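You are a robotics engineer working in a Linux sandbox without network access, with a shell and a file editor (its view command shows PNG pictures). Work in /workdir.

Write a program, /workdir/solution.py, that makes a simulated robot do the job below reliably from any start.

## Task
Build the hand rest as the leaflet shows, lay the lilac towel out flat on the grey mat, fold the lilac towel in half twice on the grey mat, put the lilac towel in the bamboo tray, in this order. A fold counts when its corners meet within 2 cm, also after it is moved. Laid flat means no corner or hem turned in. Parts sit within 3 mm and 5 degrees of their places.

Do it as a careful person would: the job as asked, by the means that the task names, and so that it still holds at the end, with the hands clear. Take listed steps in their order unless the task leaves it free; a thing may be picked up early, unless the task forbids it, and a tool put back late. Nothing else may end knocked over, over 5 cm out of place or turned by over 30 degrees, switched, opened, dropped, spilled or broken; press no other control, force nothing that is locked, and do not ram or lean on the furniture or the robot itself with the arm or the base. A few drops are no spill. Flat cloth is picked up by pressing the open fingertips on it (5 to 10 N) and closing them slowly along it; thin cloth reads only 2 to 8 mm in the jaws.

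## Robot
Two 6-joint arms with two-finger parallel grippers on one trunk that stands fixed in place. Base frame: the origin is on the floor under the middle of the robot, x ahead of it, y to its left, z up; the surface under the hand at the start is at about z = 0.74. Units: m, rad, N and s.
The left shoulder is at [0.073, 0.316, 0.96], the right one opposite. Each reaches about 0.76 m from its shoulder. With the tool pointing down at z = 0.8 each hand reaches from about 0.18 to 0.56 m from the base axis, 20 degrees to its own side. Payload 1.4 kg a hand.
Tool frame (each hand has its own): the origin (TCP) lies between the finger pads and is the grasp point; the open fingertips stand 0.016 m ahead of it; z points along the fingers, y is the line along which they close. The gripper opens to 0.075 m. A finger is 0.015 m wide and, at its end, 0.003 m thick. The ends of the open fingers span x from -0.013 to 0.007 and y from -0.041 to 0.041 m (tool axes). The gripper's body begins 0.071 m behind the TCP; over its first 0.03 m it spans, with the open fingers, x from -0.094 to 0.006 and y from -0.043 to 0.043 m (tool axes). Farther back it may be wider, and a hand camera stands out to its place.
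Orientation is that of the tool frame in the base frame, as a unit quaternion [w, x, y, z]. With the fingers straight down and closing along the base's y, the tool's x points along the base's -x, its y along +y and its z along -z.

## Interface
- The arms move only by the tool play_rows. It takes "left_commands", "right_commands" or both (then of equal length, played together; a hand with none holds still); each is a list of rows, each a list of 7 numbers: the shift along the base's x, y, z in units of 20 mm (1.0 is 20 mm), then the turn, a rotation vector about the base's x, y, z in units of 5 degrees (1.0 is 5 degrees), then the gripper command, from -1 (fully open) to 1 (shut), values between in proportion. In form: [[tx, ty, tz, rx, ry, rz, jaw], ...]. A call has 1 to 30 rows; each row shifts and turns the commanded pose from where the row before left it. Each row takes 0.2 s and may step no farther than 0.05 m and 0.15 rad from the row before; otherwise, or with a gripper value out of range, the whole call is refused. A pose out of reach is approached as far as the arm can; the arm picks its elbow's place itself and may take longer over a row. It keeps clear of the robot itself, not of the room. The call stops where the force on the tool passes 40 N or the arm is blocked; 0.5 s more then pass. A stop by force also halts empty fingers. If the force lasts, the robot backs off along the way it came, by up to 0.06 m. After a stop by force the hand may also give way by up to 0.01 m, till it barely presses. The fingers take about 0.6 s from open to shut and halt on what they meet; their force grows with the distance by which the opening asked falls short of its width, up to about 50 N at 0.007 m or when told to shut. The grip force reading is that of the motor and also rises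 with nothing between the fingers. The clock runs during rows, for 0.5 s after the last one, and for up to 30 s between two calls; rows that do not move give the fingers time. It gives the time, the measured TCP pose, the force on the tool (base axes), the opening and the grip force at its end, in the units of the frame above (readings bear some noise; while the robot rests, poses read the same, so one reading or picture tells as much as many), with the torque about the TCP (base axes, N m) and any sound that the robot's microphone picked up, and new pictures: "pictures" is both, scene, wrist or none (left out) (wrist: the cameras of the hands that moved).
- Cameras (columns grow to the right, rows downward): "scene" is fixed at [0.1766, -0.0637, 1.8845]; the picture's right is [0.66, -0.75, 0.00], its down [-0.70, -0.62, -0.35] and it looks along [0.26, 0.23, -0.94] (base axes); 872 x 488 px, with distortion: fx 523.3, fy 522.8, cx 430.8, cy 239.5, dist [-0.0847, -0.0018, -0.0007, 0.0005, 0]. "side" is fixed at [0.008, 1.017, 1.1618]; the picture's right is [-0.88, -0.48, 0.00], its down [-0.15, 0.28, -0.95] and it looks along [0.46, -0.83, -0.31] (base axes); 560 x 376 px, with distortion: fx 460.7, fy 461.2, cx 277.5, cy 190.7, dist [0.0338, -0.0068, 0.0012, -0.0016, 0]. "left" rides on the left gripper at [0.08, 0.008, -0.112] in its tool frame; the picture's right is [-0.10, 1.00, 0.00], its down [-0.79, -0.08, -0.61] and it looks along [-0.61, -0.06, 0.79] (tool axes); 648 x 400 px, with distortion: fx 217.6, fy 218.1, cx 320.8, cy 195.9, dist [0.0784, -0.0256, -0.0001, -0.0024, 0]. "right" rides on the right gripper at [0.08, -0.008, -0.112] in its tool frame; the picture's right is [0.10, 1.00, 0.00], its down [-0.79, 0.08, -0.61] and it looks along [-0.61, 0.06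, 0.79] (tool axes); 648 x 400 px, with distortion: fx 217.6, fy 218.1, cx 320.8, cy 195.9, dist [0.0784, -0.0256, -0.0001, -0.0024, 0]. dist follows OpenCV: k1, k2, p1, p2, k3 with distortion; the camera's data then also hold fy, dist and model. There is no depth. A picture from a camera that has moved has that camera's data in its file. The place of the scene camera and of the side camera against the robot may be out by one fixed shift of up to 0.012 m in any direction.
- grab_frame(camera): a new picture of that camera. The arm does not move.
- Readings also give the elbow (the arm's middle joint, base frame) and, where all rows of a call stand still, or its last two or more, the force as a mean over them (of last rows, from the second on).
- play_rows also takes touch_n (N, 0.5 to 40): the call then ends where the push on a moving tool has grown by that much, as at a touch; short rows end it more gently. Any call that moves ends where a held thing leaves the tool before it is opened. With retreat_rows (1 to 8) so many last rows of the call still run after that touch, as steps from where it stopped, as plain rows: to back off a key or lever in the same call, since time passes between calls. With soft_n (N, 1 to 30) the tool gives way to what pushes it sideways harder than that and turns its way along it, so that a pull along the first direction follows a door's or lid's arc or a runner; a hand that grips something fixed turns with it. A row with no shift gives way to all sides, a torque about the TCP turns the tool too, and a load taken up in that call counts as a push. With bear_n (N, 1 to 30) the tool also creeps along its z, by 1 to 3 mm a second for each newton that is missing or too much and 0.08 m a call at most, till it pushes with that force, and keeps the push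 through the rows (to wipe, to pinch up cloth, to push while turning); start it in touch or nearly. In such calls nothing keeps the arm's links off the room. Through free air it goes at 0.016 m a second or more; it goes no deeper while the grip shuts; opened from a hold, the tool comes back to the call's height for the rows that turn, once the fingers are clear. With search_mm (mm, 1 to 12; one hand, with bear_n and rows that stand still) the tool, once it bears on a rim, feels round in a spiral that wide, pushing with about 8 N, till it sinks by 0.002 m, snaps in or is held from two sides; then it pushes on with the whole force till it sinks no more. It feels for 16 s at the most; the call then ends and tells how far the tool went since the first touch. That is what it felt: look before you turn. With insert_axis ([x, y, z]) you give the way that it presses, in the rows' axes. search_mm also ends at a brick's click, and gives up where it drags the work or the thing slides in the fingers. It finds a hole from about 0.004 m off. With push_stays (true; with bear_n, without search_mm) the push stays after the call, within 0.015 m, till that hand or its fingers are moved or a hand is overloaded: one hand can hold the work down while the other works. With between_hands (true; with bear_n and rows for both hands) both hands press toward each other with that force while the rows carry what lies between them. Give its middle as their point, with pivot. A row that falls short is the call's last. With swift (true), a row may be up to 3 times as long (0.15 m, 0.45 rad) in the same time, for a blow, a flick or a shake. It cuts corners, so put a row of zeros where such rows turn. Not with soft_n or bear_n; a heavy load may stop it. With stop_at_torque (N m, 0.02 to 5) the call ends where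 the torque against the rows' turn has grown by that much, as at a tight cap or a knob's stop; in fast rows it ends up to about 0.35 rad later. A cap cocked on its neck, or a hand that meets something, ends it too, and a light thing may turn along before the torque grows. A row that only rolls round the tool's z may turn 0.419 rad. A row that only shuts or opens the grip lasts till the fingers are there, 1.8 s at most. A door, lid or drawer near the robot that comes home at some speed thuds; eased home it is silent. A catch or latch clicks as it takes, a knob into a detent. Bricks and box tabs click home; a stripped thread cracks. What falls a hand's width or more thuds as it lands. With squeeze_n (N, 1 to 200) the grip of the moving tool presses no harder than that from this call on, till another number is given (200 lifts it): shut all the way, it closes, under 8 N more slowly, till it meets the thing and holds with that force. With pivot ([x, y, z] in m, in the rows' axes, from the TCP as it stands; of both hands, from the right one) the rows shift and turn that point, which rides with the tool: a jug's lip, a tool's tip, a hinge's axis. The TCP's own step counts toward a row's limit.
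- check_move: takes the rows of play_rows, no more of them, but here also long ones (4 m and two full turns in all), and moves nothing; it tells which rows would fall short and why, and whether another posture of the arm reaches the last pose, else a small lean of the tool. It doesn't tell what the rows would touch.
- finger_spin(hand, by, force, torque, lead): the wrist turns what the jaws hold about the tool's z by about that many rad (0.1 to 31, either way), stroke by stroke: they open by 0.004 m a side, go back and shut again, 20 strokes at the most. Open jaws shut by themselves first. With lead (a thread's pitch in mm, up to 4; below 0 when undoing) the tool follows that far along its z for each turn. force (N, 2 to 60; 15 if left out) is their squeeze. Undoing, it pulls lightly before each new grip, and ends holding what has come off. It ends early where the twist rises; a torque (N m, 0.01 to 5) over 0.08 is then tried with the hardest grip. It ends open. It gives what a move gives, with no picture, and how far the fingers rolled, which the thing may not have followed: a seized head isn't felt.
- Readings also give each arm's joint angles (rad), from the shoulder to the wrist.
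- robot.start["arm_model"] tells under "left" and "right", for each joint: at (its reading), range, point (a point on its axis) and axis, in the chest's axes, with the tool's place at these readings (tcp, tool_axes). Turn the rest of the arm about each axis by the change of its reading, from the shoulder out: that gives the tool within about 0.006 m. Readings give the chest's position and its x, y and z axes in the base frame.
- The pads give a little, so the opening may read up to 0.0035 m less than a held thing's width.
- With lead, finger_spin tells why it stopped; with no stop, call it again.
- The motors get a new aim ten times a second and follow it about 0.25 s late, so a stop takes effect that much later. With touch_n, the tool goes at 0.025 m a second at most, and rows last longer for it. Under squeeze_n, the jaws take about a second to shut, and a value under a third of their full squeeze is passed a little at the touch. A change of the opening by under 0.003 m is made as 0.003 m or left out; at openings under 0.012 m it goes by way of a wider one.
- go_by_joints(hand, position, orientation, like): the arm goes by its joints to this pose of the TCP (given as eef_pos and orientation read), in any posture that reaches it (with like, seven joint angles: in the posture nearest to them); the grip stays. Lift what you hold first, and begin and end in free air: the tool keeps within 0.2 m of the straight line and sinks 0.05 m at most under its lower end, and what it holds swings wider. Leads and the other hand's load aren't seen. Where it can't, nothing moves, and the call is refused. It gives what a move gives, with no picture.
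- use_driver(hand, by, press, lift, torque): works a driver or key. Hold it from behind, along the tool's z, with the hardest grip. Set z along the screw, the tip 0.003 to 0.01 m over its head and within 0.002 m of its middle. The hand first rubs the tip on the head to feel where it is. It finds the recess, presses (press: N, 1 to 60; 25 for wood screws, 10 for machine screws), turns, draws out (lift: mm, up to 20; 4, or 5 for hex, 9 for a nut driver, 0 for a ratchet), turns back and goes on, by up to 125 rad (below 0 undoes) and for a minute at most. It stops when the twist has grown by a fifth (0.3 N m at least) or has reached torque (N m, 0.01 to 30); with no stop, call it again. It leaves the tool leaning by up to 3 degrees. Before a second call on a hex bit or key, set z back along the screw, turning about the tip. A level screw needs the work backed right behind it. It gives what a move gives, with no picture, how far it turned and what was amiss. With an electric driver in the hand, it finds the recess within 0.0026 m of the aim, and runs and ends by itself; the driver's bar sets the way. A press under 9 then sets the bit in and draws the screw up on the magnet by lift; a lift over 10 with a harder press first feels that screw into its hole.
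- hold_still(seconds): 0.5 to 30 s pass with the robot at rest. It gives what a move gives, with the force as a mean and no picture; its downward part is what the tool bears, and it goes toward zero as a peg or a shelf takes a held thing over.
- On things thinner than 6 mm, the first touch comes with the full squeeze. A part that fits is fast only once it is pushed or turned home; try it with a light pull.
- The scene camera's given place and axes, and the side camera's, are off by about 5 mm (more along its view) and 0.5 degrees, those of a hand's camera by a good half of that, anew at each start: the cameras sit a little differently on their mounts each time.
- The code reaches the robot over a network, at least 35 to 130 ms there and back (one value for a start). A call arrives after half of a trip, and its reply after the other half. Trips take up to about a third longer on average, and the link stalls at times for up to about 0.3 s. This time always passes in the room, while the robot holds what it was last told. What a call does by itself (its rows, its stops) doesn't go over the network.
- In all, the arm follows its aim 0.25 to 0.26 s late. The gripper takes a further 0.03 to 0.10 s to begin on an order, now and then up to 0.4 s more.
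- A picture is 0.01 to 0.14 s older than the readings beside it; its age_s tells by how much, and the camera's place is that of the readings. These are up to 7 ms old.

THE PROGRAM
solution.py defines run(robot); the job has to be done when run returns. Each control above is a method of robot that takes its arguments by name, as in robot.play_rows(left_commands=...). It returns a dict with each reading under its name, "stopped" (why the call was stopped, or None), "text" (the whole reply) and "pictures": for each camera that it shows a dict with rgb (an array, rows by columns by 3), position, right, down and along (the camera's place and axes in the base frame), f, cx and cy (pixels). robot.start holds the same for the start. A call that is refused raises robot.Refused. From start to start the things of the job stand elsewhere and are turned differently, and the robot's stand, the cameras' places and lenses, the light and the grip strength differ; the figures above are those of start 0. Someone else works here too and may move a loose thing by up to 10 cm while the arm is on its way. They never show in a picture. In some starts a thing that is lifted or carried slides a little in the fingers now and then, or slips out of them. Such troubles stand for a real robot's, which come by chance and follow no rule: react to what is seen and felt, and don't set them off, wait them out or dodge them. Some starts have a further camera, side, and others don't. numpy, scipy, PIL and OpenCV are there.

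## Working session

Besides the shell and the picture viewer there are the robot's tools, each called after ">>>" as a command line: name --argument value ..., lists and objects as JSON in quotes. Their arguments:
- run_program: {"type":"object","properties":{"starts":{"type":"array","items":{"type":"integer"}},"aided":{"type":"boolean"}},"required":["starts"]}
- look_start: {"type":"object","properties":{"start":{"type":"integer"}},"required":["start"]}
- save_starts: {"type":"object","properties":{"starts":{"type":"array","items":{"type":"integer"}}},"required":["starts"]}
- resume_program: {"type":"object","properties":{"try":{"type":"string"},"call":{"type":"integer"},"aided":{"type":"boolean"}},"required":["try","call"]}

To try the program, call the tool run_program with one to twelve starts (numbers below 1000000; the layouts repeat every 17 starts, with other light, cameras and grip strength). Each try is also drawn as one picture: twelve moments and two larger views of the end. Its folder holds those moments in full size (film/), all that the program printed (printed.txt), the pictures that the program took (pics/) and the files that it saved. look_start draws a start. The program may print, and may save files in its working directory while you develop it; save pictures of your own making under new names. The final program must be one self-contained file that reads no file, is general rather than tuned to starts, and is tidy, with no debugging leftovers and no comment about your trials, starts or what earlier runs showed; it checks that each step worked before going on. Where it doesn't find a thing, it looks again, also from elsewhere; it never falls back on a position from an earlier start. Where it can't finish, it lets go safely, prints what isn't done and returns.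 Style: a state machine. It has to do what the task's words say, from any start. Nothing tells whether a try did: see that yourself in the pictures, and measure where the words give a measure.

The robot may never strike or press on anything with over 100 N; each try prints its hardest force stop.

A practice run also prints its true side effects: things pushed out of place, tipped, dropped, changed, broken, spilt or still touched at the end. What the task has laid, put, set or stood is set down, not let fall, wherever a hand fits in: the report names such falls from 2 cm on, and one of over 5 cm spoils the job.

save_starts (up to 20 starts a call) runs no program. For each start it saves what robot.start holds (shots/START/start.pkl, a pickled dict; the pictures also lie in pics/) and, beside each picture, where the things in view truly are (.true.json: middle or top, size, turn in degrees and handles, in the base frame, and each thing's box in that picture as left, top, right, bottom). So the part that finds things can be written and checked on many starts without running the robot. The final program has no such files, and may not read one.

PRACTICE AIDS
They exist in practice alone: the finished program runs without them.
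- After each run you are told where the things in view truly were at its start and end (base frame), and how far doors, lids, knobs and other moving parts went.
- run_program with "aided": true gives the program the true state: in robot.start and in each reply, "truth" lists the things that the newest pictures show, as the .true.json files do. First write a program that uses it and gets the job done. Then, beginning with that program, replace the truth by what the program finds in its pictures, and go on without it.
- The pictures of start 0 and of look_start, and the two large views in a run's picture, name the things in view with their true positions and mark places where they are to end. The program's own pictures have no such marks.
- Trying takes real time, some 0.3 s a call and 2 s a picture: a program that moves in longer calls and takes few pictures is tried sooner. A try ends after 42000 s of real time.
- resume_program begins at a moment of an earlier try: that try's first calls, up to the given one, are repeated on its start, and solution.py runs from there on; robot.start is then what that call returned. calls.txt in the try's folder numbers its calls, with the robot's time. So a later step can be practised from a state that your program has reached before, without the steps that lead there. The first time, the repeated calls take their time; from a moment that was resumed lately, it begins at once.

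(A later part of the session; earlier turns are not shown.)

```bash
cd /workdir; ls -R runs | head -40; cut -c1-400 runs/002_start0/printed.txt; head -5 runs/002_start0/calls.txt
```

```text
runs:
002_start0

runs/002_start0:
calls.txt
film
film.png
pics
printed.txt
solution.py

runs/002_start0/film:
00_0s.png
01_6s.png
02_6s.png
03_12s.png
04_17s.png
05_17s.png
06_22s.png
07_22s.png
08_33s.png
09_34s.png
10_34s.png
11_37s.png

runs/002_start0/pics:
000_left.json
000_left.png
000_right.json
000_right.png
000_scene.json
000_scene.png
000_side.json
000_side.png
033_left.json
033_left.png
036_left.json
036_left.png
036_scene.json
036_scene.png
/workdir/runs/002_start0 ['Refused', 'start']
start 0.0 [0.1938, 0.5216, 1.0147] [-0.001, -0.004, 1.0, 0.005] [0.4, -1.0, 0.2] [-0.892, 0.047, 0.0, 1.641, 1.449, 1.578, -0.885] None 0.0
dict_keys(['stopped', 'text', 'time', 'left_eef_pos', 'left_orientation', 'left_force', 'left_moment', 'left_width', 'left_finger_force', 'left_joint angles', 'left_elbow', 'right_eef_pos', 'right_orientation', 'right_force', 'right_moment', 'right_width', 'right_finger_force', 'right_joint angles', 'right_elbow', 'chest position', 'chest axes', 'truth', 'pictures', 'arm_model'])
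zero 1.0 [0.1937, 0.5216, 1.0147] [-0.001, -0.004, 1.0, 0.005] [-0.9, -1.1, 1.3] [-0.892, 0.047, 0.0, 1.641, 1.449, 1.58, -0.885] None 0.6
zero 2.0 [0.1937, 0.5216, 1.0147] [-0.001, -0.004, 1.0, 0.005] [0.2, -0.3, 0.5] [-0.892, 0.047, 0.0, 1.641, 1.449, 1.58, -0.885] None 1.2
zero 3.1 [0.1937, 0.5216, 1.0147] [-0.001, -0.004, 1.0, 0.005] [-0.1, 0.3, 0.5] [-0.892, 0.047, 0.0, 1.641, 1.449, 1.58, -0.885] None 1.8
time: 3.1
left_eef_pos: [0.1937, 0.5216, 1.0147]
left_orientation: [-0.001, -0.004, 1.0, 0.005]
left_force: [-0.1, 0.3, 0.5]
left_mean force: [-0.2, 0.1, -0.09]
left_moment: [0.0, 0.0, -0.02]
left_width: 0.0749
left_finger_force: 0.0
left_joint angles: [-0.892, 0.047, 0.0, 1.641, 1.449, 1.58, -0.885]
left_elbow: [0.08, 0.325, 1.2241]
right_eef_pos: [0.2716, -0.0235, 0.9615]
right_orientation: [-0.001, -0.003, 1.0, 0.003]
right_force: [0.6, -0.4, -0.1]
right_mean force: [0.23, -0.02, -0.23]
right_moment: [-0.02, -0.01, -0.01]
right_width: 0.0749
right_finger_force: 0.0
right_joint angles: [0.822, 0.405, 0.0, 1.412, 1.323, 1.566, 0.817]
right_elbow: [0.1441, -0.2089, 1.2032]
left joints allow a turn about the tool's z of: [1.047, -3.142]
chest position: [-0.0001, 0.0001, 0.9601]
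chest axes: [[1.0, 0.0, 0.0], [0.0, 1.0, 0.0], [0.0, 0.0, 1.0]]
dict_keys(['stopped', 'text', 'time', 'left_eef_pos', 'left_orientation', 'left_force', 'left_mean force', 'left_moment', 'left_width', 'left_finger_force', 'left_joint angles', 'left_elbow', 'right_eef_pos', 'right_orientation', 'right_force', 'right_mean force', 'right_moment', 'right_width', 'right_finger_force', 'right_joint angles', 'right_elbow', "left joints allow a turn about the tool's z 
x+.1 4.9 [0.2939, 0.5209, 1.0152] [0.001, 0.0, 1.0, 0.005] [-1.3, -0.8, -1.5] [-0.668, 0.328, 0.0, 1.3, 1.504, 1.578, -0.667] None 2.8
zero 6.0 [0.2941, 0.521, 1.0152] [0.002, 0.0, 1.0, 0.005] [-1.3, -0.7, 0.0] [-0.668, 0.328, 0.0, 1.3, 1.504, 1.578, -0.668] None 3.3
y-.1 7.6 [0.2939, 0.4215, 1.0144] [-0.002, 0.0, 1.0, 0.002] [1.1, 1.6, 0.7] [-0.41, 0.127, 0.0, 1.553, 1.463, 1.576, -0.408] None 4.7
z-.1 9.2 [0.294, 0.4209, 0.916] [0.001, -0.002, 1.0, 0.002] [-0.2, -0.1, 0.2] [-0.408, 0.147, 0.0, 1.925, 1.068, 1.576, -0.405] None 5.6
x+.001 10.0 [0.2937, 0.4207, 0.9154] [-0.001, -0.001, 1.0, 0.002] [-1.2, -0.3, 1.0] [-0.407, 0.148, 0.0, 1.925, 1.068, 1.576, -0.405] None 6.1
x+.001 10.9 [0.2947, 0.4212, 0.9154] [0.0, -0.001, 1.0, 0.003] [-1.9, -0.8, -0.2] [-0.408, 0.152, 0.0, 1.92, 1.068, 1.576, -0.405] None 6.6
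x+.001 11.7 [0.2965, 0.4214, 0.915] [0.0, -0.001, 1.0, 0.003] [-0.2, -0.6, -1.0] [-0.407, 0.157, 0.0, 1.915, 1.066, 1.576, -0.405] None 7.1
x+.001 12.7 [0.2975, 0.4209, 0.915] [0.0, -0.001, 1.0, 0.003] [-1.0, -0.4, -0.3] [-0.403, 0.161, 0.0, 1.913, 1.066, 1.576, -0.401] None 7.9
x+.001 13.5 [0.2983, 0.4211, 0.9148] [0.0, -0.001, 1.0, 0.003] [-0.1, -1.0, -0.6] [-0.403, 0.166, 0.0, 1.908, 1.068, 1.576, -0.401] None 8.4
x-.001 14.4 [0.2979, 0.4214, 0.9147] [0.0, -0.002, 1.0, 0.003] [0.4, -0.6, -0.2] [-0.405, 0.164, 0.0, 1.909, 1.066, 1.576, -0.401] None 8.9
x-.001 15.2 [0.2969, 0.421, 0.9143] [-0.002, -0.002, 1.0, 0.002] [0.8, 0.5, 0.3] [-0.405, 0.162, 0.0, 1.913, 1.066, 1.576, -0.401] None 9.4
x-.001 16.0 [0.2961, 0.4206, 0.9142] [-0.002, -0.002, 1.0, 0.002] [0.3, 0.5, 0.2] [-0.405, 0.161, 0.0, 1.916, 1.066, 1.576, -0.401] None 9.8
x-.001 16.9 [0.2948, 0.4207, 0.914] [-0.002, -0.003, 1.0, 0.002] [1.4, 0.4, 0.9] [-0.407, 0.157, 0.0, 1.922, 1.065, 1.576, -0.401] None 10.3
x-.001 17.7 [0.2945, 0.4207, 0.9146] [-0.001, -0.003, 1.0, 0.003] [0.9, 0.5, -0.2] [-0.407, 0.154, 0.0, 1.923, 1.065, 1.576, -0.401] None 11.1
y+.001 18.7 [0.294, 0.4215, 0.9146] [-0.001, -0.004, 1.0, 0.003] [0.7, -0.3, -0.7] [-0.41, 0.154, 0.0, 1.923, 1.065, 1.576, -0.401] None 11.7
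y+.001 19.6 [0.2936, 0.4223, 0.9146] [-0.001, -0.005, 1.0, 0.003] [0.7, -0.3, -0.1] [-0.414, 0.154, 0.0, 1.923, 1.065, 1.576, -0.403] None 12.2
y+.001 20.4 [0.2939, 0.4228, 0.9147] [-0.001, -0.006, 1.0, 0.003] [-0.6, -1.3, -0.7] [-0.415, 0.154, 0.0, 1.922, 1.066, 1.576, -0.403] None 12.7
y+.001 21.2 [0.2937, 0.4242, 0.9147] [-0.001, -0.006, 1.0, 0.003] [-0.5, -1.2, 0.3] [-0.419, 0.155, 0.0, 1.92, 1.066, 1.576, -0.407] None 13.2
y+.001 22.0 [0.2936, 0.4251, 0.9148] [-0.001, -0.006, 1.0, 0.003] [-1.4, -0.3, -0.1] [-0.422, 0.155, 0.0, 1.918, 1.066, 1.576, -0.412] None 13.6
z+.001 22.9 [0.2941, 0.4253, 0.9153] [0.0, -0.005, 1.0, 0.003] [0.3, -0.3, -0.5] [-0.422, 0.155, 0.0, 1.916, 1.066, 1.576, -0.412] None 14.5
z+.001 23.7 [0.2943, 0.4257, 0.916] [0.001, -0.005, 1.0, 0.004] [0.3, 0.0, -0.1] [-0.422, 0.155, 0.0, 1.915, 1.068, 1.576, -0.414] None 14.9
z+.001 24.6 [0.2943, 0.4259, 0.9169] [0.0, -0.005, 1.0, 0.002] [-0.2, -0.8, 0.2] [-0.424, 0.155, 0.0, 1.911, 1.073, 1.576, -0.414] None 15.4
z+.001 25.4 [0.2943, 0.4257, 0.9176] [0.0, -0.004, 1.0, 0.002] [0.5, -0.1, -0.4] [-0.422, 0.155, 0.0, 1.909, 1.075, 1.576, -0.414] None 15.9
z+.001 26.2 [0.2941, 0.4255, 0.9182] [0.0, -0.004, 1.0, 0.002] [0.4, -0.7, -0.9] [-0.422, 0.154, 0.0, 1.908, 1.079, 1.576, -0.414] None 16.4
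{'stopped': None, 'text': 'left hand would fall short: row 1 (row 1: joint 4 at its end (1 is at the shoulder); short by 0.107 m and 0.0 rad; no clear posture reaches the last pose from here; it does with the tool turned by [0.367, -0.367, 0.0] rad about the base axes)', 'left hand would fall short': 'row 1 (row 1: joint 4 at its end (1 is at the shoulder); short by 0.107 m and 0.0 rad; no clear p
taken dict_keys(['stopped', 'text', 'taken', 'truth', 'pictures']) 17.41962695121765
[{'name': 'hand rest foot', 'centre': [0.501, 0.342, 0.75], 'size': [0.19, 0.07, 0.018], 'yaw': -159.0, 'tilt': 1, 'foot_top_z': [0.74, 0.76]}, {'name': 'wrist cushion', 'centre': [0.499, 0.481, 0.76], 'size': [0.204, 0.056, 0.04], 'yaw': -3.0, 'tilt': 0, 'foot_top_z': [0.74, 0.779]}, {'name': 'gold post', 'centre': [0.276, 0.423, 0.772], 'size': [0.022, 0.022, 0.065], 'yaw': 84.0, 'tilt': 0, 'foo
zero30 33.1 [0.2944, 0.4257, 0.9185] [0.001, -0.004, 1.0, 0.004] [0.0, 0.1, 0.0] [-0.422, 0.154, 0.0, 1.906, 1.079, 1.576, -0.414] None 21.0
pics 34.0 [0.2944, 0.4257, 0.9185] [0.001, -0.004, 1.0, 0.004] [0.5, 0.8, -0.1] [-0.422, 0.154, 0.0, 1.906, 1.079, 1.576, -0.414] None 23.2
dict_keys(['scene', 'left'])
[{'name': 'hand rest foot', 'centre': [0.501, 0.342, 0.75], 'size': [0.19, 0.07, 0.018], 'yaw': -159.0, 'tilt': 1, 'foot_top_z': [0.74, 0.76]}, {'name': 'wrist cushion', 'centre': [0.499, 0.481, 0.76], 'size': [0.204, 0.056, 0.04], 'yaw': -3.0, 'tilt': 0, 'foot_top_z': [0.74, 0.779]}, {'name': 'gold post', 'centre': [0.276, 0.423, 0.772], 'size': [0.022, 0.022, 0.065], 'yaw': 84.0, 'tilt': 0, 'foo
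hold 36.6 [0.2944, 0.4257, 0.9186] [0.001, -0.004, 1.0, 0.004] [0.6, 0.4, 0.1] [-0.422, 0.154, 0.0, 1.906, 1.079, 1.576, -0.414] None 24.6
[{'name': 'hand rest foot', 'centre': [0.501, 0.342, 0.75], 'size': [0.19, 0.07, 0.018], 'yaw': -159.0, 'tilt': 1, 'foot_top_z': [0.74, 0.76]}, {'name': 'wrist cushion', 'centre': [0.499, 0.481, 0.76], 'size': [0.204, 0.056, 0.04], 'yaw': -3.0, 'tilt': 0, 'foot_top_z': [0.74, 0.779]}, {'name': 'gold post', 'centre': [0.276, 0.423, 0.772], 'size': [0.022, 0.022, 0.065], 'yaw': 84.0, 'tilt': 0, 'foo
1 1.0 s play_rows
2 2.0 s play_rows
3 3.1 s play_rows
4 4.9 s play_rows
5 6.0 s play_rows
```

```bash
mkdir -p /workdir/src /workdir/dev; cd /workdir; cat > dev/k0.py <<'EOF'
import numpy as np, cv2
from scipy.spatial.transform import Rotation as Rot
SH={'left':np.array([0.06,0.3,0.96]),'right':np.array([0.06,-0.3,0.96])}
UP=np.array([0,0,1.0])
LO=np.array([-2.58,-1.535,0.035,-1.535,0.035,-2.059]); HI=np.array([3.02,2.059,3.054,1.535,3.106,2.059])
def Rz(a): return Rot.from_rotvec([0,0,a]).as_matrix()
def Ry(a): return Rot.from_rotvec([0,a,0]).as_matrix()
def Rx(a): return Rot.from_rotvec([a,0,0]).as_matrix()
def quat(q): return Rot.from_quat([q[1],q[2],q[3],q[0]]).as_matrix()
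def joints(side,r):
    q=np.array(r[side+'_joint angles'])[[0,1,3,4,5,6]]
    q[4]-=np.pi/2
    if side=='left': q[[0,4,5]]*=-1
    return q
def fk(side,q):
    A=Rz(q[0]); p=SH[side]+A@[0.02,0,0]
    p=p+A@Ry(q[1])@[0,0,0.264]
    p=p+A@Ry(q[1]+q[2]-0.2402)@[0,0,0.2523]
    B=A@Ry(q[1]+q[2]+q[3]); p=p+B@[0,0,0.0741]
    C=B@Rx(q[4])@Rz(q[5])
    return p+C@[0.0442,0,0.1662],C
def ik(side,p,R):
    W=p-R@[0.0442,0,0.1662]-SH[side]
    phi=np.arctan2(W[1],W[0]); A=Rz(-phi); L=A@R; W=A@W
    z=L[:,2]; q4=-np.arcsin(np.clip(z[1],-1,1)); s=np.arctan2(z[0],z[2])%(2*np.pi)
    M=(Ry(s)@Rx(q4)).T@L; q5=np.arctan2(M[1,0],M[0,0])
    r=W[0]-0.0741*np.sin(s)-0.02; h=W[2]-0.0741*np.cos(s); d=np.hypot(r,h)
    c=(d*d-0.264**2-0.2523**2)/(2*0.264*0.2523)
    e=np.arccos(np.clip(c,-1,1))
    q1=np.arctan2(r,h)-np.arctan2(0.2523*np.sin(e),0.264+0.2523*np.cos(e)); q2=e+0.2402
    return np.array([phi,q1,q2,s-q1-q2,q4,q5]),d
def tool(yaw,tilt=0,lean=0):
    return Rz(yaw)@Ry(np.pi-tilt)@Rx(lean)
EOF
python3 -c "
import sys; sys.path.insert(0,'dev')
from k0 import *
import pickle
np.set_printoptions(precision=4,suppress=True)
for i in range(6):
    s=pickle.load(open(f'shots/{i}/start.pkl','rb'))
    for side in ('left','right'):
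        q=joints(side,s); p,R=fk(side,q); Rm=quat(s[side+'_orientation'])
        print(side,p-s[side+'_eef_pos'],Rot.from_matrix(R.T@Rm).as_rotvec(), ik(side,np.array(s[side+'_eef_pos']),Rm)[0]-q)
        c=s['pictures'][side]; C=np.array([c['right'],c['down'],c['along']]).T
        if i<2: print(Rm.T@(c['position']-s[side+'_eef_pos']), (Rm.T@C).T.ravel(), c['cx'],c['cy'],c['dist'])
"
```

```text
left [-0.0007 -0.0002 -0.0002] [-0.0019 -0.0007 -0.001 ] [-0.0017  0.0007 -0.0017 -0.0009 -0.0007 -0.0027]
[ 0.0799  0.0073 -0.1117] [-0.0996  0.995   0.0003 -0.7869 -0.0786 -0.6122 -0.6091 -0.0611  0.7907] 320.8 195.9 [ 0.0784 -0.0256 -0.0001 -0.0024  0.    ]
right [-0.     -0.0002 -0.0005] [-0.0016 -0.0004 -0.001 ] [ 0.0001 -0.0004 -0.0013  0.0003 -0.0008 -0.0009]
[ 0.0796 -0.0084 -0.1115] [ 0.0951  0.9955  0.0009 -0.7874  0.0758 -0.6115 -0.609   0.0575  0.7912] 320.8 195.9 [ 0.0784 -0.0256 -0.0001 -0.0024  0.    ]
left [-0.0001  0.0003 -0.    ] [ 0.0019  0.0009 -0.001 ] [-0.0003  0.0016 -0.0023  0.0026  0.0007 -0.0013]
[ 0.0794  0.0073 -0.1117] [-0.096   0.9954 -0.0011 -0.7868 -0.0766 -0.6125 -0.6098 -0.0579  0.7905] 320.8 195.9 [ 0.0784 -0.0256 -0.0001 -0.0024  0.    ]
right [-0.0006  0.0002 -0.0001] [ 0.0008 -0.0013  0.001 ] [-0.0008  0.0007 -0.0018  0.0004  0.0014  0.0002]
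[ 0.0794 -0.0085 -0.1114] [ 0.0993  0.995  -0.0005 -0.7876  0.0784 -0.6112 -0.6082  0.0611  0.7914] 320.8 195.9 [ 0.0784 -0.0256 -0.0001 -0.0024  0.    ]
left [ 0.0001 -0.0002 -0.    ] [-0.0017  0.0004 -0.001 ] [-0.0003 -0.0003  0.0004 -0.0007 -0.0017 -0.0012]
right [-0.0004  0.0002 -0.0005] [-0.0008 -0.001   0.001 ] [-0.0013 -0.0005 -0.0014  0.0006 -0.0002 -0.0003]
left [-0.0001  0.0003 -0.0002] [0.0005 0.001  0.    ] [-0.0012  0.0003 -0.0008  0.0016 -0.0005 -0.0012]
right [-0.0002 -0.0001 -0.0001] [-0.001   0.0001 -0.001 ] [-0.0006  0.0003 -0.0008 -0.0001 -0.0008 -0.0016]
left [ 0.0004 -0.0001  0.0002] [ 0.0008 -0.     -0.    ] [ 0.0006 -0.0016  0.0027 -0.0012  0.0008  0.0006]
right [-0.0002  0.0003 -0.0002] [ 0.0008 -0.0005 -0.001 ] [-0.0004  0.0001 -0.001   0.0011  0.0009 -0.0014]
left [ 0.0001 -0.0002 -0.0003] [-0.0003 -0.0022  0.001 ] [-0.0001 -0.0023  0.0017 -0.0014 -0.0008  0.001 ]
right [-0.     -0.0002 -0.0001] [ 0.0008  0.0013 -0.001 ] [ 0.0006  0.002  -0.003   0.0025 -0.     -0.0004]
```

```bash
cd /workdir; cat > dev/m0.py <<'EOF'
import sys; sys.path.insert(0,'/workdir/dev')
from k0 import *
class Rig:
    def __init__(s,robot):
        s.robot=robot; s.r=robot.start
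        s.cmd={a:(np.array(s.r[a+'_eef_pos']),quat(s.r[a+'_orientation'])) for a in SH}
        s.jaw={a:1-2*s.r[a+'_width']/0.075 if s.r[a+'_width']<0.07 else -1 for a in SH}
    def pose(s,a): return np.array(s.r[a+'_eef_pos']),quat(s.r[a+'_orientation'])
    def play(s,paths,**kw):
        n=max(len(v) for v in paths.values())
        for k in range(0,n,30):
            args={}
            for a,path in paths.items():
                rows=[]
                for i in range(k,min(n,k+30)):
                    p,R=path[min(i,len(path)-1)][:2]; p0,R0=s.cmd[a]
                    if len(path[min(i,len(path)-1)])>2: s.jaw[a]=path[min(i,len(path)-1)][2]
                    rows.append([*map(float,(p-p0)/0.02),*map(float,Rot.from_matrix(R@R0.T).as_rotvec()/np.radians(5)),float(s.jaw[a])])
                    s.cmd[a]=(p,R)
                args[a+'_commands']=rows
            s.r=s.robot.play_rows(**args,**kw)
            if s.r['stopped']:
                print('stopped',s.r['stopped'])
                for a in paths: s.cmd[a]=s.pose(a)
                break
        return s.r
    def jpath(s,a,p,R,step=0.04):
        q0=ik(a,*s.cmd[a])[0]; q1=ik(a,np.array(p),R)[0]
        for n in range(1,200):
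            P=[fk(a,q0+(q1-q0)*i/n) for i in range(n+1)]
            if all(np.linalg.norm(P[i+1][0]-P[i][0])<step and Rot.from_matrix(P[i+1][1]@P[i][1].T).magnitude()<0.14 for i in range(n)): break
        return P[1:]
    def lpath(s,a,p,R=None,step=0.04):
        p0,R0=s.cmd[a]; p=np.array(p)
        if R is None: R=R0
        w=Rot.from_matrix(R@R0.T).as_rotvec()
        n=max(1,int(np.ceil(max(np.linalg.norm(p-p0)/step,np.linalg.norm(w)/0.14))))
        return [(p0+(p-p0)*i/n,Rot.from_rotvec(w*i/n).as_matrix()@R0) for i in range(1,n+1)]
    def go(s,a,p,R,**kw): return s.play({a:s.jpath(a,p,R)},**kw)
    def line(s,a,p,R=None,step=0.04,**kw): return s.play({a:s.lpath(a,p,R,step)},**kw)
    def grip(s,a,w,n=1,**kw):
        s.jaw[a]=1-2*w/0.075
        return s.play({a:[s.cmd[a]]*n},**kw)
def ok(a,p,R,m=0.1):
    q,d=ik(a,np.array(p),R)
    lo=LO.copy(); hi=HI.copy(); lo[4]=-1.535; hi[4]=1.535
    return d<0.51 and np.all(q>lo+m) and np.all(q<hi-m)
EOF
cat > solution.py <<'EOF'
import sys; sys.path.insert(0,'/workdir/dev')
from m0 import *
import pickle
def run(robot):
    g=Rig(robot); T={t['name']:t for t in robot.start['truth']}
    mat=np.array(T['grey mat']['top'])
    rng=np.random.default_rng(1)
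    park={'left':([0.2,0.62,1.0],tool(1.0)),'right':([0.2,-0.62,1.0],tool(-1.0))}
    g.play({a:g.jpath(a,*park[a]) for a in SH})
    data=[]
    f=robot.grab_frame(camera='scene'); data.append(('scene',g.r,f['pictures']['scene'],f['truth']))
    for a in SH:
        k=0
        while k<24:
            p=mat+[rng.uniform(-0.12,0.12),rng.uniform(-0.17,0.17),rng.uniform(0.08,0.25)]
            if p[0]>0.56: continue
            d=p-SH[a]; R=tool(np.arctan2(d[1],d[0])+rng.uniform(-1.2,1.2),rng.uniform(-0.3,0.5),rng.uniform(-0.3,0.3))
            if not ok(a,p,R): continue
            path=g.jpath(a,p,R)
            if min(x[0][2] for x in path)<0.82: continue
            g.play({a:path}); k+=1
            f=robot.grab_frame(camera=a)
            data.append((a,g.r,f['pictures'][a],f['truth']))
        g.line(a,g.cmd[a][0]*[1,1,0]+[0,0,0.98])
        g.go(a,*park[a])
    pickle.dump(data,open('data.pkl','wb'))
EOF
```

```text
(no output)
```

>>> run_program --starts '[4,12,7]' --aided true

```text
start 4: the program ran to its end; ended at 123 s after 102 calls; force stops 0; side effects: none; picture: runs/003_start4/film.png
truly, at the start (base frame, m): hand rest foot middle [0.438, 0.254, 0.749], turned 3.0 degrees; wrist cushion middle [0.497, 0.426, 0.76], turned 62.0 degrees; gold post middle [0.285, 0.263, 0.772], turned -144.0 degrees; gold post middle [0.32, 0.411, 0.772], turned -6.0 degrees; gold post middle [0.262, 0.48, 0.772], turned 33.0 degrees; lilac towel middle [0.353, -0.375, 0.76], its own corners [[0.427, -0.286, 0.743], [0.387, -0.411, 0.743], [0.424, -0.462, 0.746], [0.212, -0.331, 0.751]], 34% lying open; grey mat top [0.412, 0.0, 0.741], turned -90.0 degrees; tray top [0.577, -0.33, 0.745], turned -90.0 degrees; leaflet middle [0.74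, 0.274, 0.873], turned -83.0 degrees
truly, at the end (base frame, m): hand rest foot middle [0.438, 0.254, 0.749], turned 3.0 degrees; wrist cushion middle [0.497, 0.426, 0.76], turned 62.0 degrees; gold post middle [0.285, 0.263, 0.772], turned -144.0 degrees; gold post middle [0.32, 0.411, 0.772], turned -6.0 degrees; gold post middle [0.262, 0.48, 0.772], turned 33.0 degrees; lilac towel middle [0.353, -0.375, 0.76], its own corners [[0.427, -0.286, 0.743], [0.387, -0.411, 0.743], [0.424, -0.462, 0.746], [0.212, -0.331, 0.751]], 34% lying open; grey mat top [0.412, 0.0, 0.741], turned -90.0 degrees; tray top [0.577, -0.33, 0.745], turned -90.0 degrees

start 12: the program ran to its end; ended at 128 s after 102 calls; force stops 0; side effects: none; picture: runs/003_start12/film.png
truly, at the start (base frame, m): hand rest foot middle [0.419, 0.344, 0.749], turned 5.0 degrees; wrist cushion middle [0.409, 0.523, 0.76], turned 23.0 degrees; gold post middle [0.406, 0.256, 0.772], turned -168.0 degrees; gold post middle [0.286, 0.349, 0.772], turned -92.0 degrees; gold post middle [0.505, 0.264, 0.772], turned 27.0 degrees; lilac towel middle [0.383, -0.278, 0.759], its own corners [[0.479, -0.212, 0.745], [0.421, -0.321, 0.743], [0.403, -0.403, 0.743], [0.287, -0.179, 0.75]], 36% lying open; grey mat top [0.462, 0.05, 0.741], turned -90.0 degrees; tray top [0.627, -0.28, 0.745], turned -90.0 degrees; bamboo tray middle [0.627, -0.28, 0.752], turned -90.0 degrees
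truly, at the end (base frame, m): hand rest foot middle [0.419, 0.344, 0.749], turned 5.0 degrees; wrist cushion middle [0.409, 0.523, 0.76], turned 23.0 degrees; gold post middle [0.406, 0.256, 0.772], turned -168.0 degrees; gold post middle [0.286, 0.349, 0.772], turned -92.0 degrees; gold post middle [0.505, 0.264, 0.772], turned 27.0 degrees; lilac towel middle [0.383, -0.278, 0.759], its own corners [[0.479, -0.212, 0.745], [0.421, -0.321, 0.743], [0.403, -0.403, 0.743], [0.287, -0.179, 0.75]], 36% lying open; grey mat top [0.462, 0.05, 0.741], turned -90.0 degrees; tray top [0.627, -0.28, 0.745], turned -90.0 degrees

start 7: the program ran to its end; ended at 128 s after 102 calls; force stops 0; side effects: none; picture: runs/003_start7/film.png
truly, at the start (base frame, m): hand rest foot middle [0.443, 0.247, 0.749], turned -165.0 degrees; wrist cushion middle [0.509, 0.427, 0.76], turned 13.0 degrees; gold post middle [0.282, 0.334, 0.772], turned 173.0 degrees; gold post middle [0.312, 0.422, 0.772], turned 31.0 degrees; gold post middle [0.301, 0.253, 0.772], turned -93.0 degrees; lilac towel middle [0.416, -0.357, 0.761], its own corners [[0.507, -0.294, 0.743], [0.453, -0.402, 0.743], [0.451, -0.466, 0.748], [0.314, -0.263, 0.75]], 32% lying open; grey mat top [0.462, 0.0, 0.741], turned -90.0 degrees; tray top [0.627, -0.33, 0.745], turned -90.0 degrees
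truly, at the end (base frame, m): hand rest foot middle [0.443, 0.247, 0.749], turned -165.0 degrees; wrist cushion middle [0.509, 0.427, 0.76], turned 13.0 degrees; gold post middle [0.282, 0.334, 0.772], turned 173.0 degrees; gold post middle [0.312, 0.422, 0.772], turned 31.0 degrees; gold post middle [0.301, 0.253, 0.772], turned -93.0 degrees; lilac towel middle [0.416, -0.357, 0.761], its own corners [[0.507, -0.294, 0.743], [0.453, -0.402, 0.743], [0.451, -0.466, 0.748], [0.314, -0.263, 0.75]], 32% lying open; grey mat top [0.462, 0.0, 0.741], turned -90.0 degrees; tray top [0.627, -0.33, 0.745], turned -90.0 degrees
```

```bash
cd /workdir; cat > dev/cam0.py <<'EOF'
import numpy as np, cv2
class Cam:
    def __init__(s,c):
        s.p=np.array(c['position'],float); R=np.array([c['right'],c['down'],c['along']],float).T
        u,_,v=np.linalg.svd(R); s.R=u@v
        s.K=np.array([[c['f'],0,c['cx']],[0,c.get('fy',c['f']),c['cy']],[0,0,1]]); s.d=np.array(c.get('dist',np.zeros(5)),float)
        s.rgb=c.get('rgb')
    def proj(s,P):
        Q=(np.atleast_2d(P)-s.p)@s.R
        x=Q[:,0]/Q[:,2]; y=Q[:,1]/Q[:,2]; r2=x*x+y*y; k1,k2,p1,p2,k3=s.d
        f=1+r2*(k1+r2*(k2+r2*k3))
        u=x*f+2*p1*x*y+p2*(r2+2*x*x); v=y*f+p1*(r2+2*y*y)+2*p2*x*y
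        uv=np.c_[u*s.K[0,0]+s.K[0,2],v*s.K[1,1]+s.K[1,2]]
        uv[(Q[:,2]<0.01)|(r2>3.2)]=-1e4
        return uv
    def rays(s,uv):
        xy=cv2.undistortPointsIter(np.asarray(uv,float).reshape(-1,1,2),s.K,s.d,None,None,(3,30,1e-6)).reshape(-1,2)
        return np.c_[xy,np.ones(len(xy))]@s.R.T
    def onz(s,uv,z):
        d=s.rays(uv); return s.p+d*((z-s.p[2])/d[:,2])[:,None]
def rect(c,size,yaw,z,n=30):
    a=np.radians(yaw); u=np.array([np.cos(a),np.sin(a),0]); v=np.array([-np.sin(a),np.cos(a),0])
    C=[np.array([c[0],c[1],z])+u*size[0]/2*i+v*size[1]/2*j for i,j in((1,1),(-1,1),(-1,-1),(1,-1))]
    return np.vstack([np.linspace(C[i],C[(i+1)%4],n,endpoint=False) for i in range(4)])
EOF
python3 -c "
import sys; sys.path.insert(0,'dev')
from cam0 import *
import pickle
D=pickle.load(open('runs/003_start12/data.pkl','rb'))
T={t['name']:t for t in D[0][3]}
ims=[]
for a,r,pic,tr in D[1:7]+D[25:31]:
    c=Cam(pic); im=pic['rgb'][:,:,::-1].copy()
    m=T['grey mat']; f=T['hand rest foot']
    for P in (rect(m['top'],m['size'],m['yaw'],0.741),rect(f['centre'],f['size'],f['yaw'],0.758,10)):
        for u in c.proj(P): cv2.circle(im,tuple(np.round(u).astype(int)),1,(0,255,0),-1)
    ims.append(im)
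cv2.imwrite('my/a.png',np.vstack([np.hstack(ims[j:j+3]) for j in (0,3,6,9)]))
"
```

```text
(no output)
```

View /workdir/my/a.png

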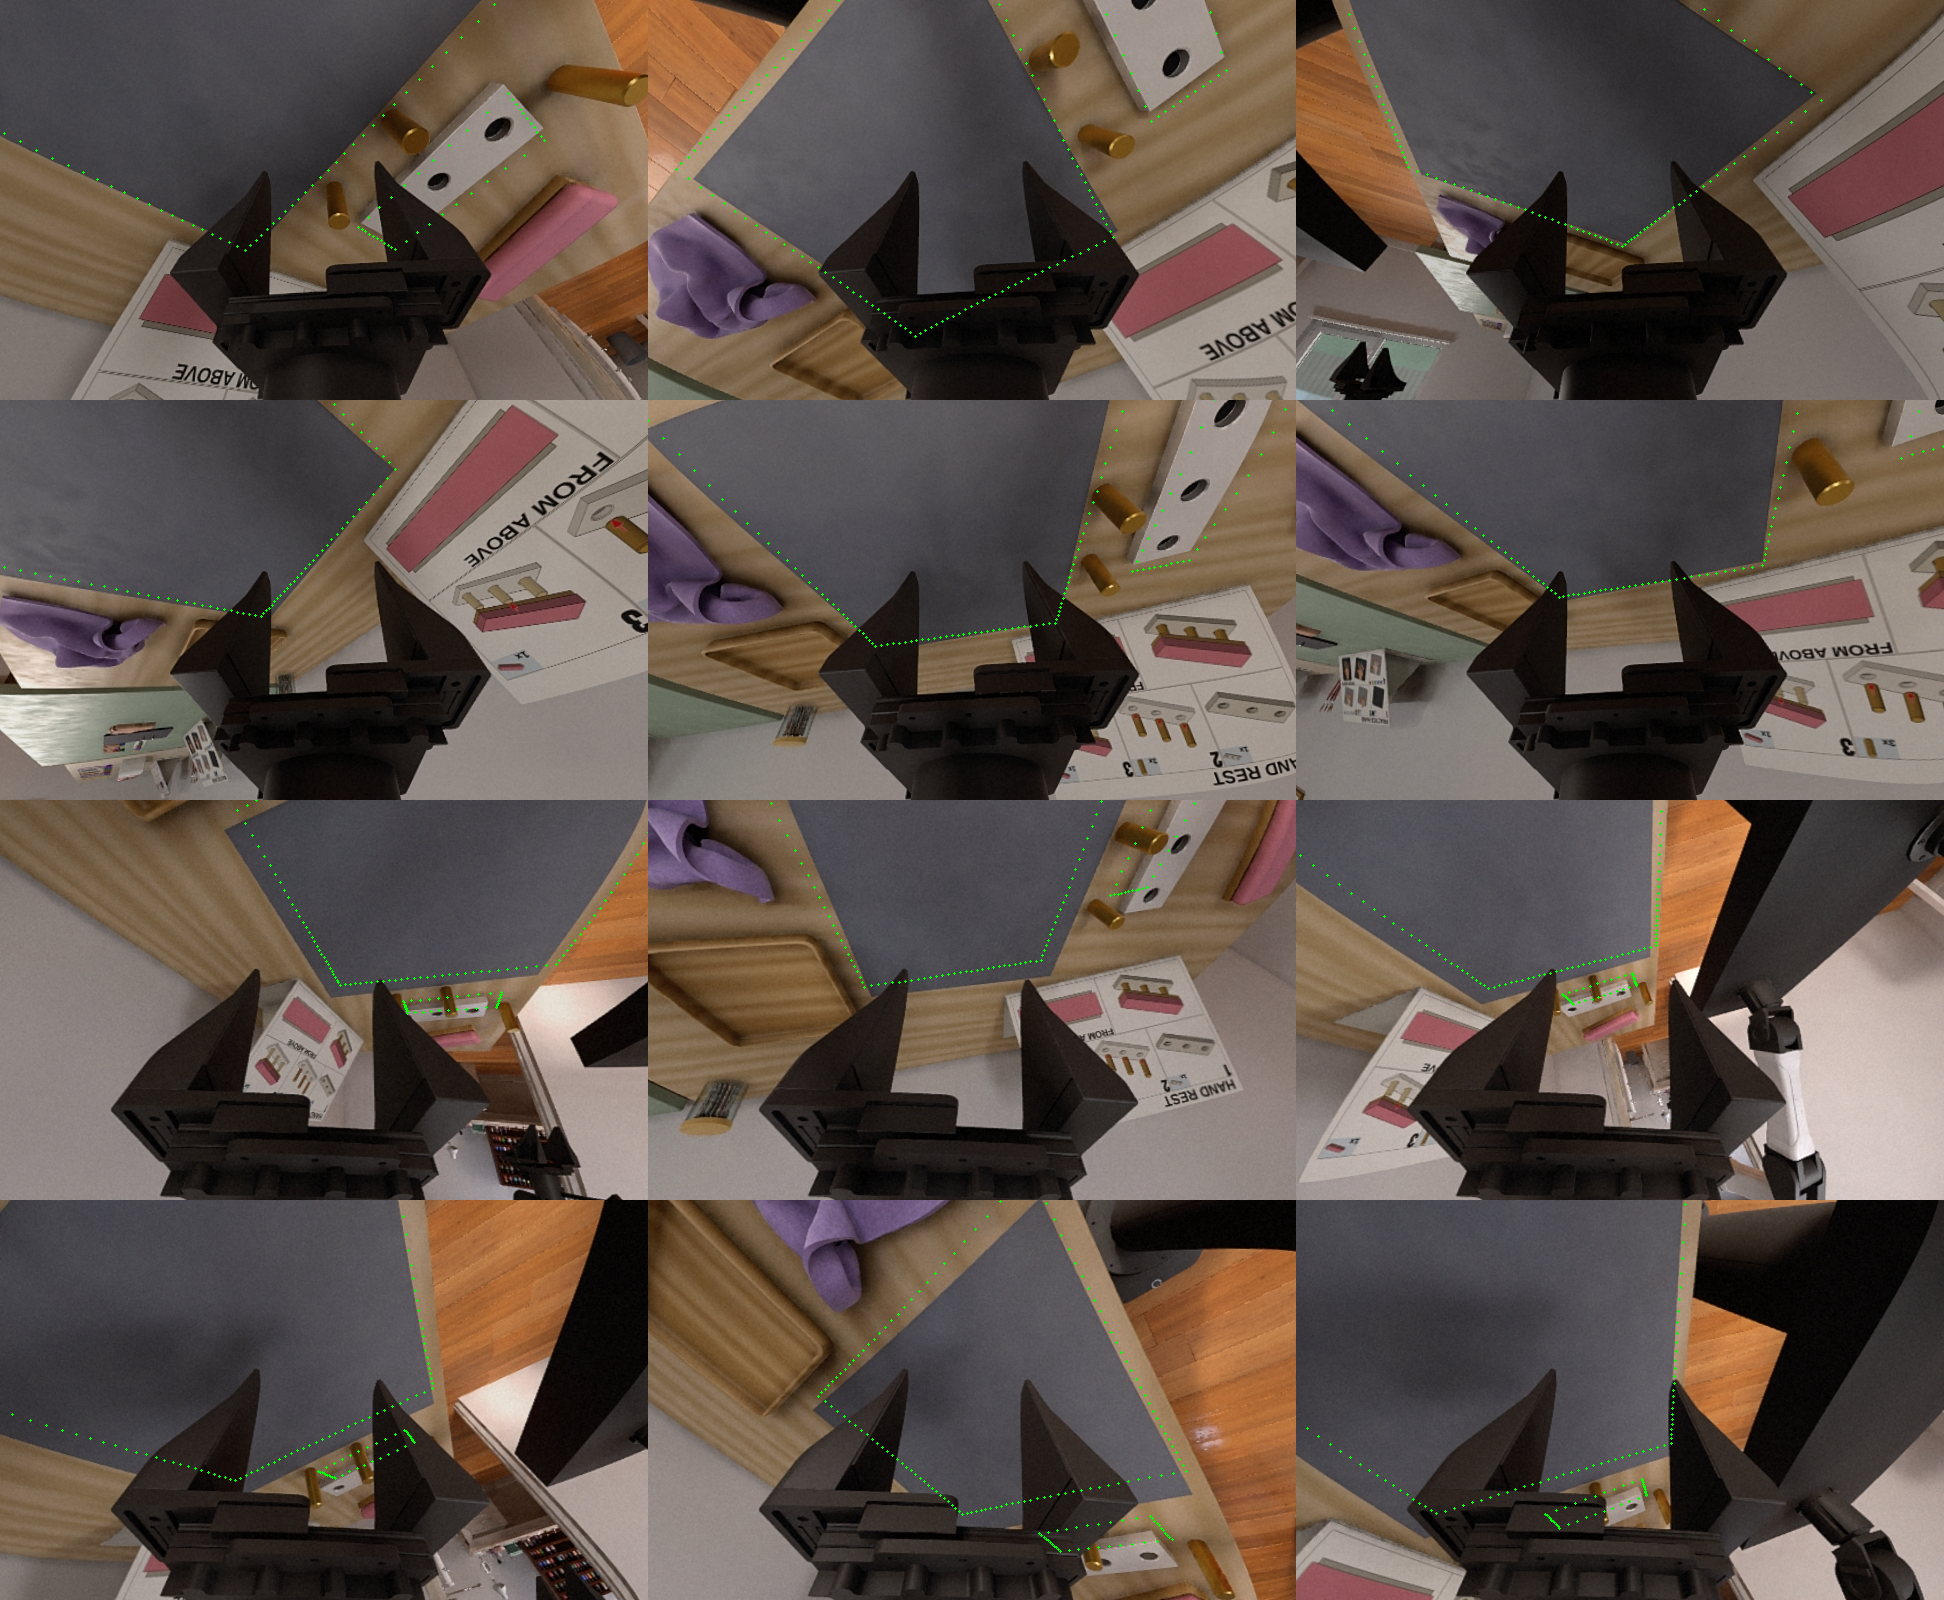

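```bash
cd /workdir; cat > dev/fit0.py <<'EOF'
import sys; sys.path.insert(0,'/workdir/dev')
from cam0 import *
from k0 import *
import pickle
from scipy.optimize import least_squares
from scipy.ndimage import map_coordinates as mc
np.set_printoptions(precision=2,suppress=True,linewidth=200)
def edges(rgb):
    f=cv2.GaussianBlur(rgb.astype(np.float32),(0,0),1.0)
    s=f[...,0]-f[...,2]
    gx=cv2.Sobel(s,-1,1,0)/8; gy=cv2.Sobel(s,-1,0,1)/8; g=np.hypot(gx,gy)
    y,x=np.nonzero(g>4); k=(x>8)&(y>8)&(x<s.shape[1]-9)&(y<s.shape[0]-9); x=x[k]; y=y[k]
    nx=gx[y,x]/g[y,x]; ny=gy[y,x]/g[y,x]
    a=mc(g,[y-ny,x-nx],order=1); b=mc(g,[y+ny,x+nx],order=1); c=g[y,x]
    k=(c>a)&(c>=b); x,y,nx,ny,a,b,c=[v[k] for v in (x,y,nx,ny,a,b,c)]
    t=0.5*(a-b)/(a-2*c+b); x=x+t*nx; y=y+t*ny
    I=np.array([mc(f[...,i],[y-4*ny,x-4*nx],order=1) for i in range(3)]).T
    O=np.array([mc(f[...,i],[y+4*ny,x+4*nx],order=1) for i in range(3)]).T
    wi=(I[:,0]-I[:,2])/(I[:,0]+I[:,2]); wo=(O[:,0]-O[:,2])/(O[:,0]+O[:,2])
    gi=I[:,1]/(I[:,0]+I[:,2])*2; go=O[:,1]/(O[:,0]+O[:,2])*2
    k=(wi<0.03)&(wo>0.12)&(I.mean(1)>45)&(I.mean(1)<O.mean(1)*0.95)&(gi>0.9)&(go>0.97)
    return np.c_[x,y][k]
def frames(side,q):
    A=Rz(q[0]); o=[SH[side]]; ax=[UP]; p=SH[side]+A@[0.02,0,0]
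    o.append(p); ax.append(A[:,1]); p=p+A@Ry(q[1])@[0,0,0.264]
    o.append(p); ax.append(A[:,1]); p=p+A@Ry(q[1]+q[2]-0.2402)@[0,0,0.2523]
    o.append(p); ax.append(A[:,1]); B=A@Ry(q[1]+q[2]+q[3]); p=p+B@[0,0,0.0741]
    o.append(p); ax.append(B[:,0]); C=B@Rx(q[4])@Rz(q[5]); o.append(p); ax.append(C[:,2])
    return np.array(o),np.array(ax),C
def gravity(side,q):
    o,ax,C=frames(side,q)
    ms=[(1.2,(o[1]+o[2])/2,1),(1.0,(o[2]+o[3])/2,2),(0.45,(o[3]+o[4])/2,3),(0.4,o[4],4),(0.7,o[4]+C[:,2]*0.07,5)]
    return np.array([sum(np.cross(c-o[j],[0,0,-9.81*m])@ax[j] for m,c,l in ms if l>=j) for j in range(6)])
def load(run):
    D=pickle.load(open(run+'/data.pkl','rb')); T={t['name']:t for t in D[0][3]}
    mat=np.array(T['grey mat']['top']); out={'left':[],'right':[]}
    for a,r,pic,tr in D[1:]:
        c=Cam(pic); uv=edges(pic['rgb']); d=c.rays(uv)@c.R
        P=c.onz(uv,0.741)-mat; k=(np.abs(np.maximum(np.abs(P[:,0])-0.2,np.abs(P[:,1])-0.19))<0.07)
        d=d[k][::3]; d/=np.linalg.norm(d,axis=1)[:,None]
        q=joints(a,r); out[a].append(dict(c=c,d=d,q=q,fr=frames(a,q),g=gravity(a,q),r=r))
    return mat,out
def correct(v,dq,m):
    o,ax,C=v['fr']; p=v['c'].p+C@m[:3]; R=Rot.from_rotvec(C@m[3:]).as_matrix()@v['c'].R
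    for j in range(5,-1,-1):
        Q=Rot.from_rotvec(ax[j]*dq[j]).as_matrix(); p=o[j]+Q@(p-o[j]); R=Q@R
    return p,R
def res(p,R,d,mat):
    C=mat+np.array([[.2,.19,0],[-.2,.19,0],[-.2,-.19,0],[.2,-.19,0]])-p
    N=np.cross(C,np.roll(C,-1,0)); N/=np.linalg.norm(N,axis=1)[:,None]
    return ((d@R.T)@N.T).max(1)*217
if __name__=='__main__':
  for run in sys.argv[1:]:
    mat,out=load(run)
    for a in out:
        V=out[a]
        for mode in (0,1,2):
            sg=[np.sign(V[i]['q']-V[i-1]['q'])*(i>0) for i in range(len(V))]
            def F(x):
                return np.concatenate([res(*correct(v,np.radians(x[:6]+(mode>0)*x[12:18]*v['g']+(mode>1)*x[18:24]*sg[i]),np.r_[x[6:9]/1000,np.radians(x[9:12])]),v['d'],mat) for i,v in enumerate(V)]+[x[:6]/5,x[6:9]/1,x[9:12]/0.1,x[12:]/3])
            x=np.zeros(24)
            for sc in (8,2,0.7): x=least_squares(F,x,loss='cauchy',f_scale=sc,max_nfev=12).x
            e=F(x)
            print(run[-8:],a,mode,'med',np.median(np.abs(e)).round(2),'dq',x[:6],'mount',x[6:12],'sag',x[12:18],'bl',x[18:])
EOF
python3 dev/fit0.py runs/003_start12 runs/003_start4 runs/003_start7
```

```text
_start12 left 0 med 0.65 dq [ 0.51  0.54  0.54 -0.19  0.4   3.49] mount [-0.04 -0.29 -7.99 -0.15 -0.31  0.01] sag [0. 0. 0. 0. 0. 0.] bl [0. 0. 0. 0. 0. 0.]
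_start12 left 1 med 0.57 dq [ 1.01  3.3  -0.09  0.23  0.59  3.94] mount [  5.39  -0.17 -12.74   0.16  -0.74   0.01] sag [-0.   -0.1  -0.25  0.79 -2.17  0.  ] bl [0. 0. 0. 0. 0. 0.]
_start12 left 2 med 0.47 dq [ 0.82  2.76 -0.67  0.21  0.53  3.8 ] mount [  3.73   0.13 -14.03   0.03  -0.81  -0.  ] sag [ 0.   -0.06 -0.08  0.66  0.62 -0.  ] bl [-0.25 -0.02  0.06  0.02  0.04  0.35]
_start12 right 0 med 0.62 dq [-1.16  2.74 -3.54  4.43  0.32 -2.1 ] mount [-0.66  1.68  7.45 -0.7   0.3  -0.  ] sag [0. 0. 0. 0. 0. 0.] bl [0. 0. 0. 0. 0. 0.]
_start12 right 1 med 0.5 dq [-1.07  3.21 -5.5   3.36  0.01 -2.07] mount [-2.75  2.74  9.45 -0.16  0.61 -0.  ] sag [ 0.   -0.13  0.63  0.96 -0.81  0.  ] bl [0. 0. 0. 0. 0. 0.]
_start12 right 2 med 0.44 dq [-1.18  4.46 -6.24  4.19 -0.1  -2.18] mount [-1.18  3.07  7.85 -0.17  0.36 -0.  ] sag [ 0.   -0.15  0.48  0.9  -1.37  0.  ] bl [-0.09 -0.03  0.04 -0.06 -0.14 -0.08]
3_start4 left 0 med 0.89 dq [ 0.35  0.44 -0.65 -2.01  1.35 -0.68] mount [ 4.84 -1.98 -2.92  0.14 -0.67  0.  ] sag [0. 0. 0. 0. 0. 0.] bl [0. 0. 0. 0. 0. 0.]
3_start4 left 1 med 0.54 dq [ 0.22 -5.85  4.34 -4.39  1.43 -0.89] mount [ 1.03 -3.08  3.09 -0.23 -0.11 -0.  ] sag [ 0.    0.28 -0.11  0.62  2.64  0.  ] bl [0. 0. 0. 0. 0. 0.]
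3_start4 left 2 med 0.38 dq [ 0.15 -6.86  2.85 -3.79  1.45 -0.88] mount [ 2.36 -3.03  7.64 -0.35 -0.14 -0.  ] sag [0.   0.33 0.14 0.56 2.71 0.  ] bl [ 0.09 -0.    0.09 -0.04 -0.11 -0.19]
3_start4 right 0 med 0.47 dq [-0.45  0.76  0.4  -1.36 -1.28 -0.63] mount [ 6.4   0.25 -7.84 -0.13 -0.41  0.  ] sag [0. 0. 0. 0. 0. 0.] bl [0. 0. 0. 0. 0. 0.]
3_start4 right 1 med 0.4 dq [-0.54 -0.93  0.6  -1.24 -1.35 -0.73] mount [ 5.16  0.59 -2.36 -0.13 -0.27 -0.01] sag [-0.    0.06  0.07  0.71  1.04  0.  ] bl [0. 0. 0. 0. 0. 0.]
3_start4 right 2 med 0.36 dq [-0.54 -1.33  1.25 -1.6  -1.37 -0.77] mount [ 4.23  0.63 -2.13 -0.1  -0.28 -0.01] sag [-0.    0.08  0.04  0.99  0.77  0.  ] bl [-0.06 -0.01  0.    0.06 -0.06  0.2 ]
3_start7 left 0 med 0.51 dq [ 0.18  1.22 -0.32  0.66 -0.02  1.49] mount [-0.25  0.21 -8.36 -0.29  0.38 -0.01] sag [0. 0. 0. 0. 0. 0.] bl [0. 0. 0. 0. 0. 0.]
3_start7 left 1 med 0.48 dq [ 0.12  1.67 -1.98  1.55 -0.19  1.41] mount [ 0.81  1.11 -5.05 -0.03  0.16 -0.01] sag [ 0.   -0.03  0.13  0.39  0.79  0.  ] bl [0. 0. 0. 0. 0. 0.]
3_start7 left 2 med 0.4 dq [ 0.16  0.55 -1.82  1.36 -0.23  1.56] mount [ 0.41  0.53 -2.38  0.01  0.2  -0.01] sag [-0.    0.01  0.22  0.62  1.18  0.  ] bl [-0.11  0.02  0.07  0.08 -0.14 -0.05]
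3_start7 right 0 med 0.54 dq [-0.21  1.92 -1.58  1.85  1.25 -1.69] mount [-2.98 -0.92 -8.39 -0.42  0.22  0.01] sag [0. 0. 0. 0. 0. 0.] bl [0. 0. 0. 0. 0. 0.]
3_start7 right 1 med 0.35 dq [-0.23  3.11 -1.96  2.77  1.22 -1.71] mount [ 0.29  0.9  -2.32 -0.23  0.   -0.  ] sag [ 0.   -0.12 -0.16  1.28  0.49  0.  ] bl [0. 0. 0. 0. 0. 0.]
3_start7 right 2 med 0.28 dq [-0.2   2.05 -1.85  2.35  1.31 -1.62] mount [-1.47  0.82 -4.91 -0.29  0.08 -0.01] sag [ 0.   -0.02 -0.06  0.6  -0.15  0.  ] bl [-0.09 -0.09 -0.   -0.05 -0.12  0.07]
```

```bash
cd /workdir; python3 -c "
import sys; sys.path.insert(0,'dev')
from cam0 import *
from k0 import *
import pickle
rows=[]
for run in ('12','7'):
  D=pickle.load(open(f'runs/003_start{run}/data.pkl','rb'))
  ims=[]
  for a in ('left','right'):
    S=np.array([d[2]['rgb'] for d in D if d[0]==a]); m=np.percentile(S,70,axis=0).astype(np.uint8)
    d=[d for d in D if d[0]==a][0]; c=Cam(d[2]); r=d[1]; p=np.array(r[a+'_eef_pos']); R=quat(r[a+'_orientation'])
    im=cv2.resize((255*(m[140:400,100:520,::-1]/255)**0.6).astype(np.uint8),None,fx=2.2,fy=2.2,interpolation=cv2.INTER_CUBIC)
    for x in (-0.013,0,0.007):
      for y in (-0.0375,0.0375):
        u=(c.proj(p+R@[x,y,0.016])[0]-[100,140]+0.5)*2.2-0.5
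        cv2.circle(im,tuple(np.round(u).astype(int)),2,(0,255,0),-1)
    ims.append(im)
  rows.append(np.hstack(ims))
cv2.imwrite('my/a.png',np.vstack(rows))
"
```

```text
(no output)
```

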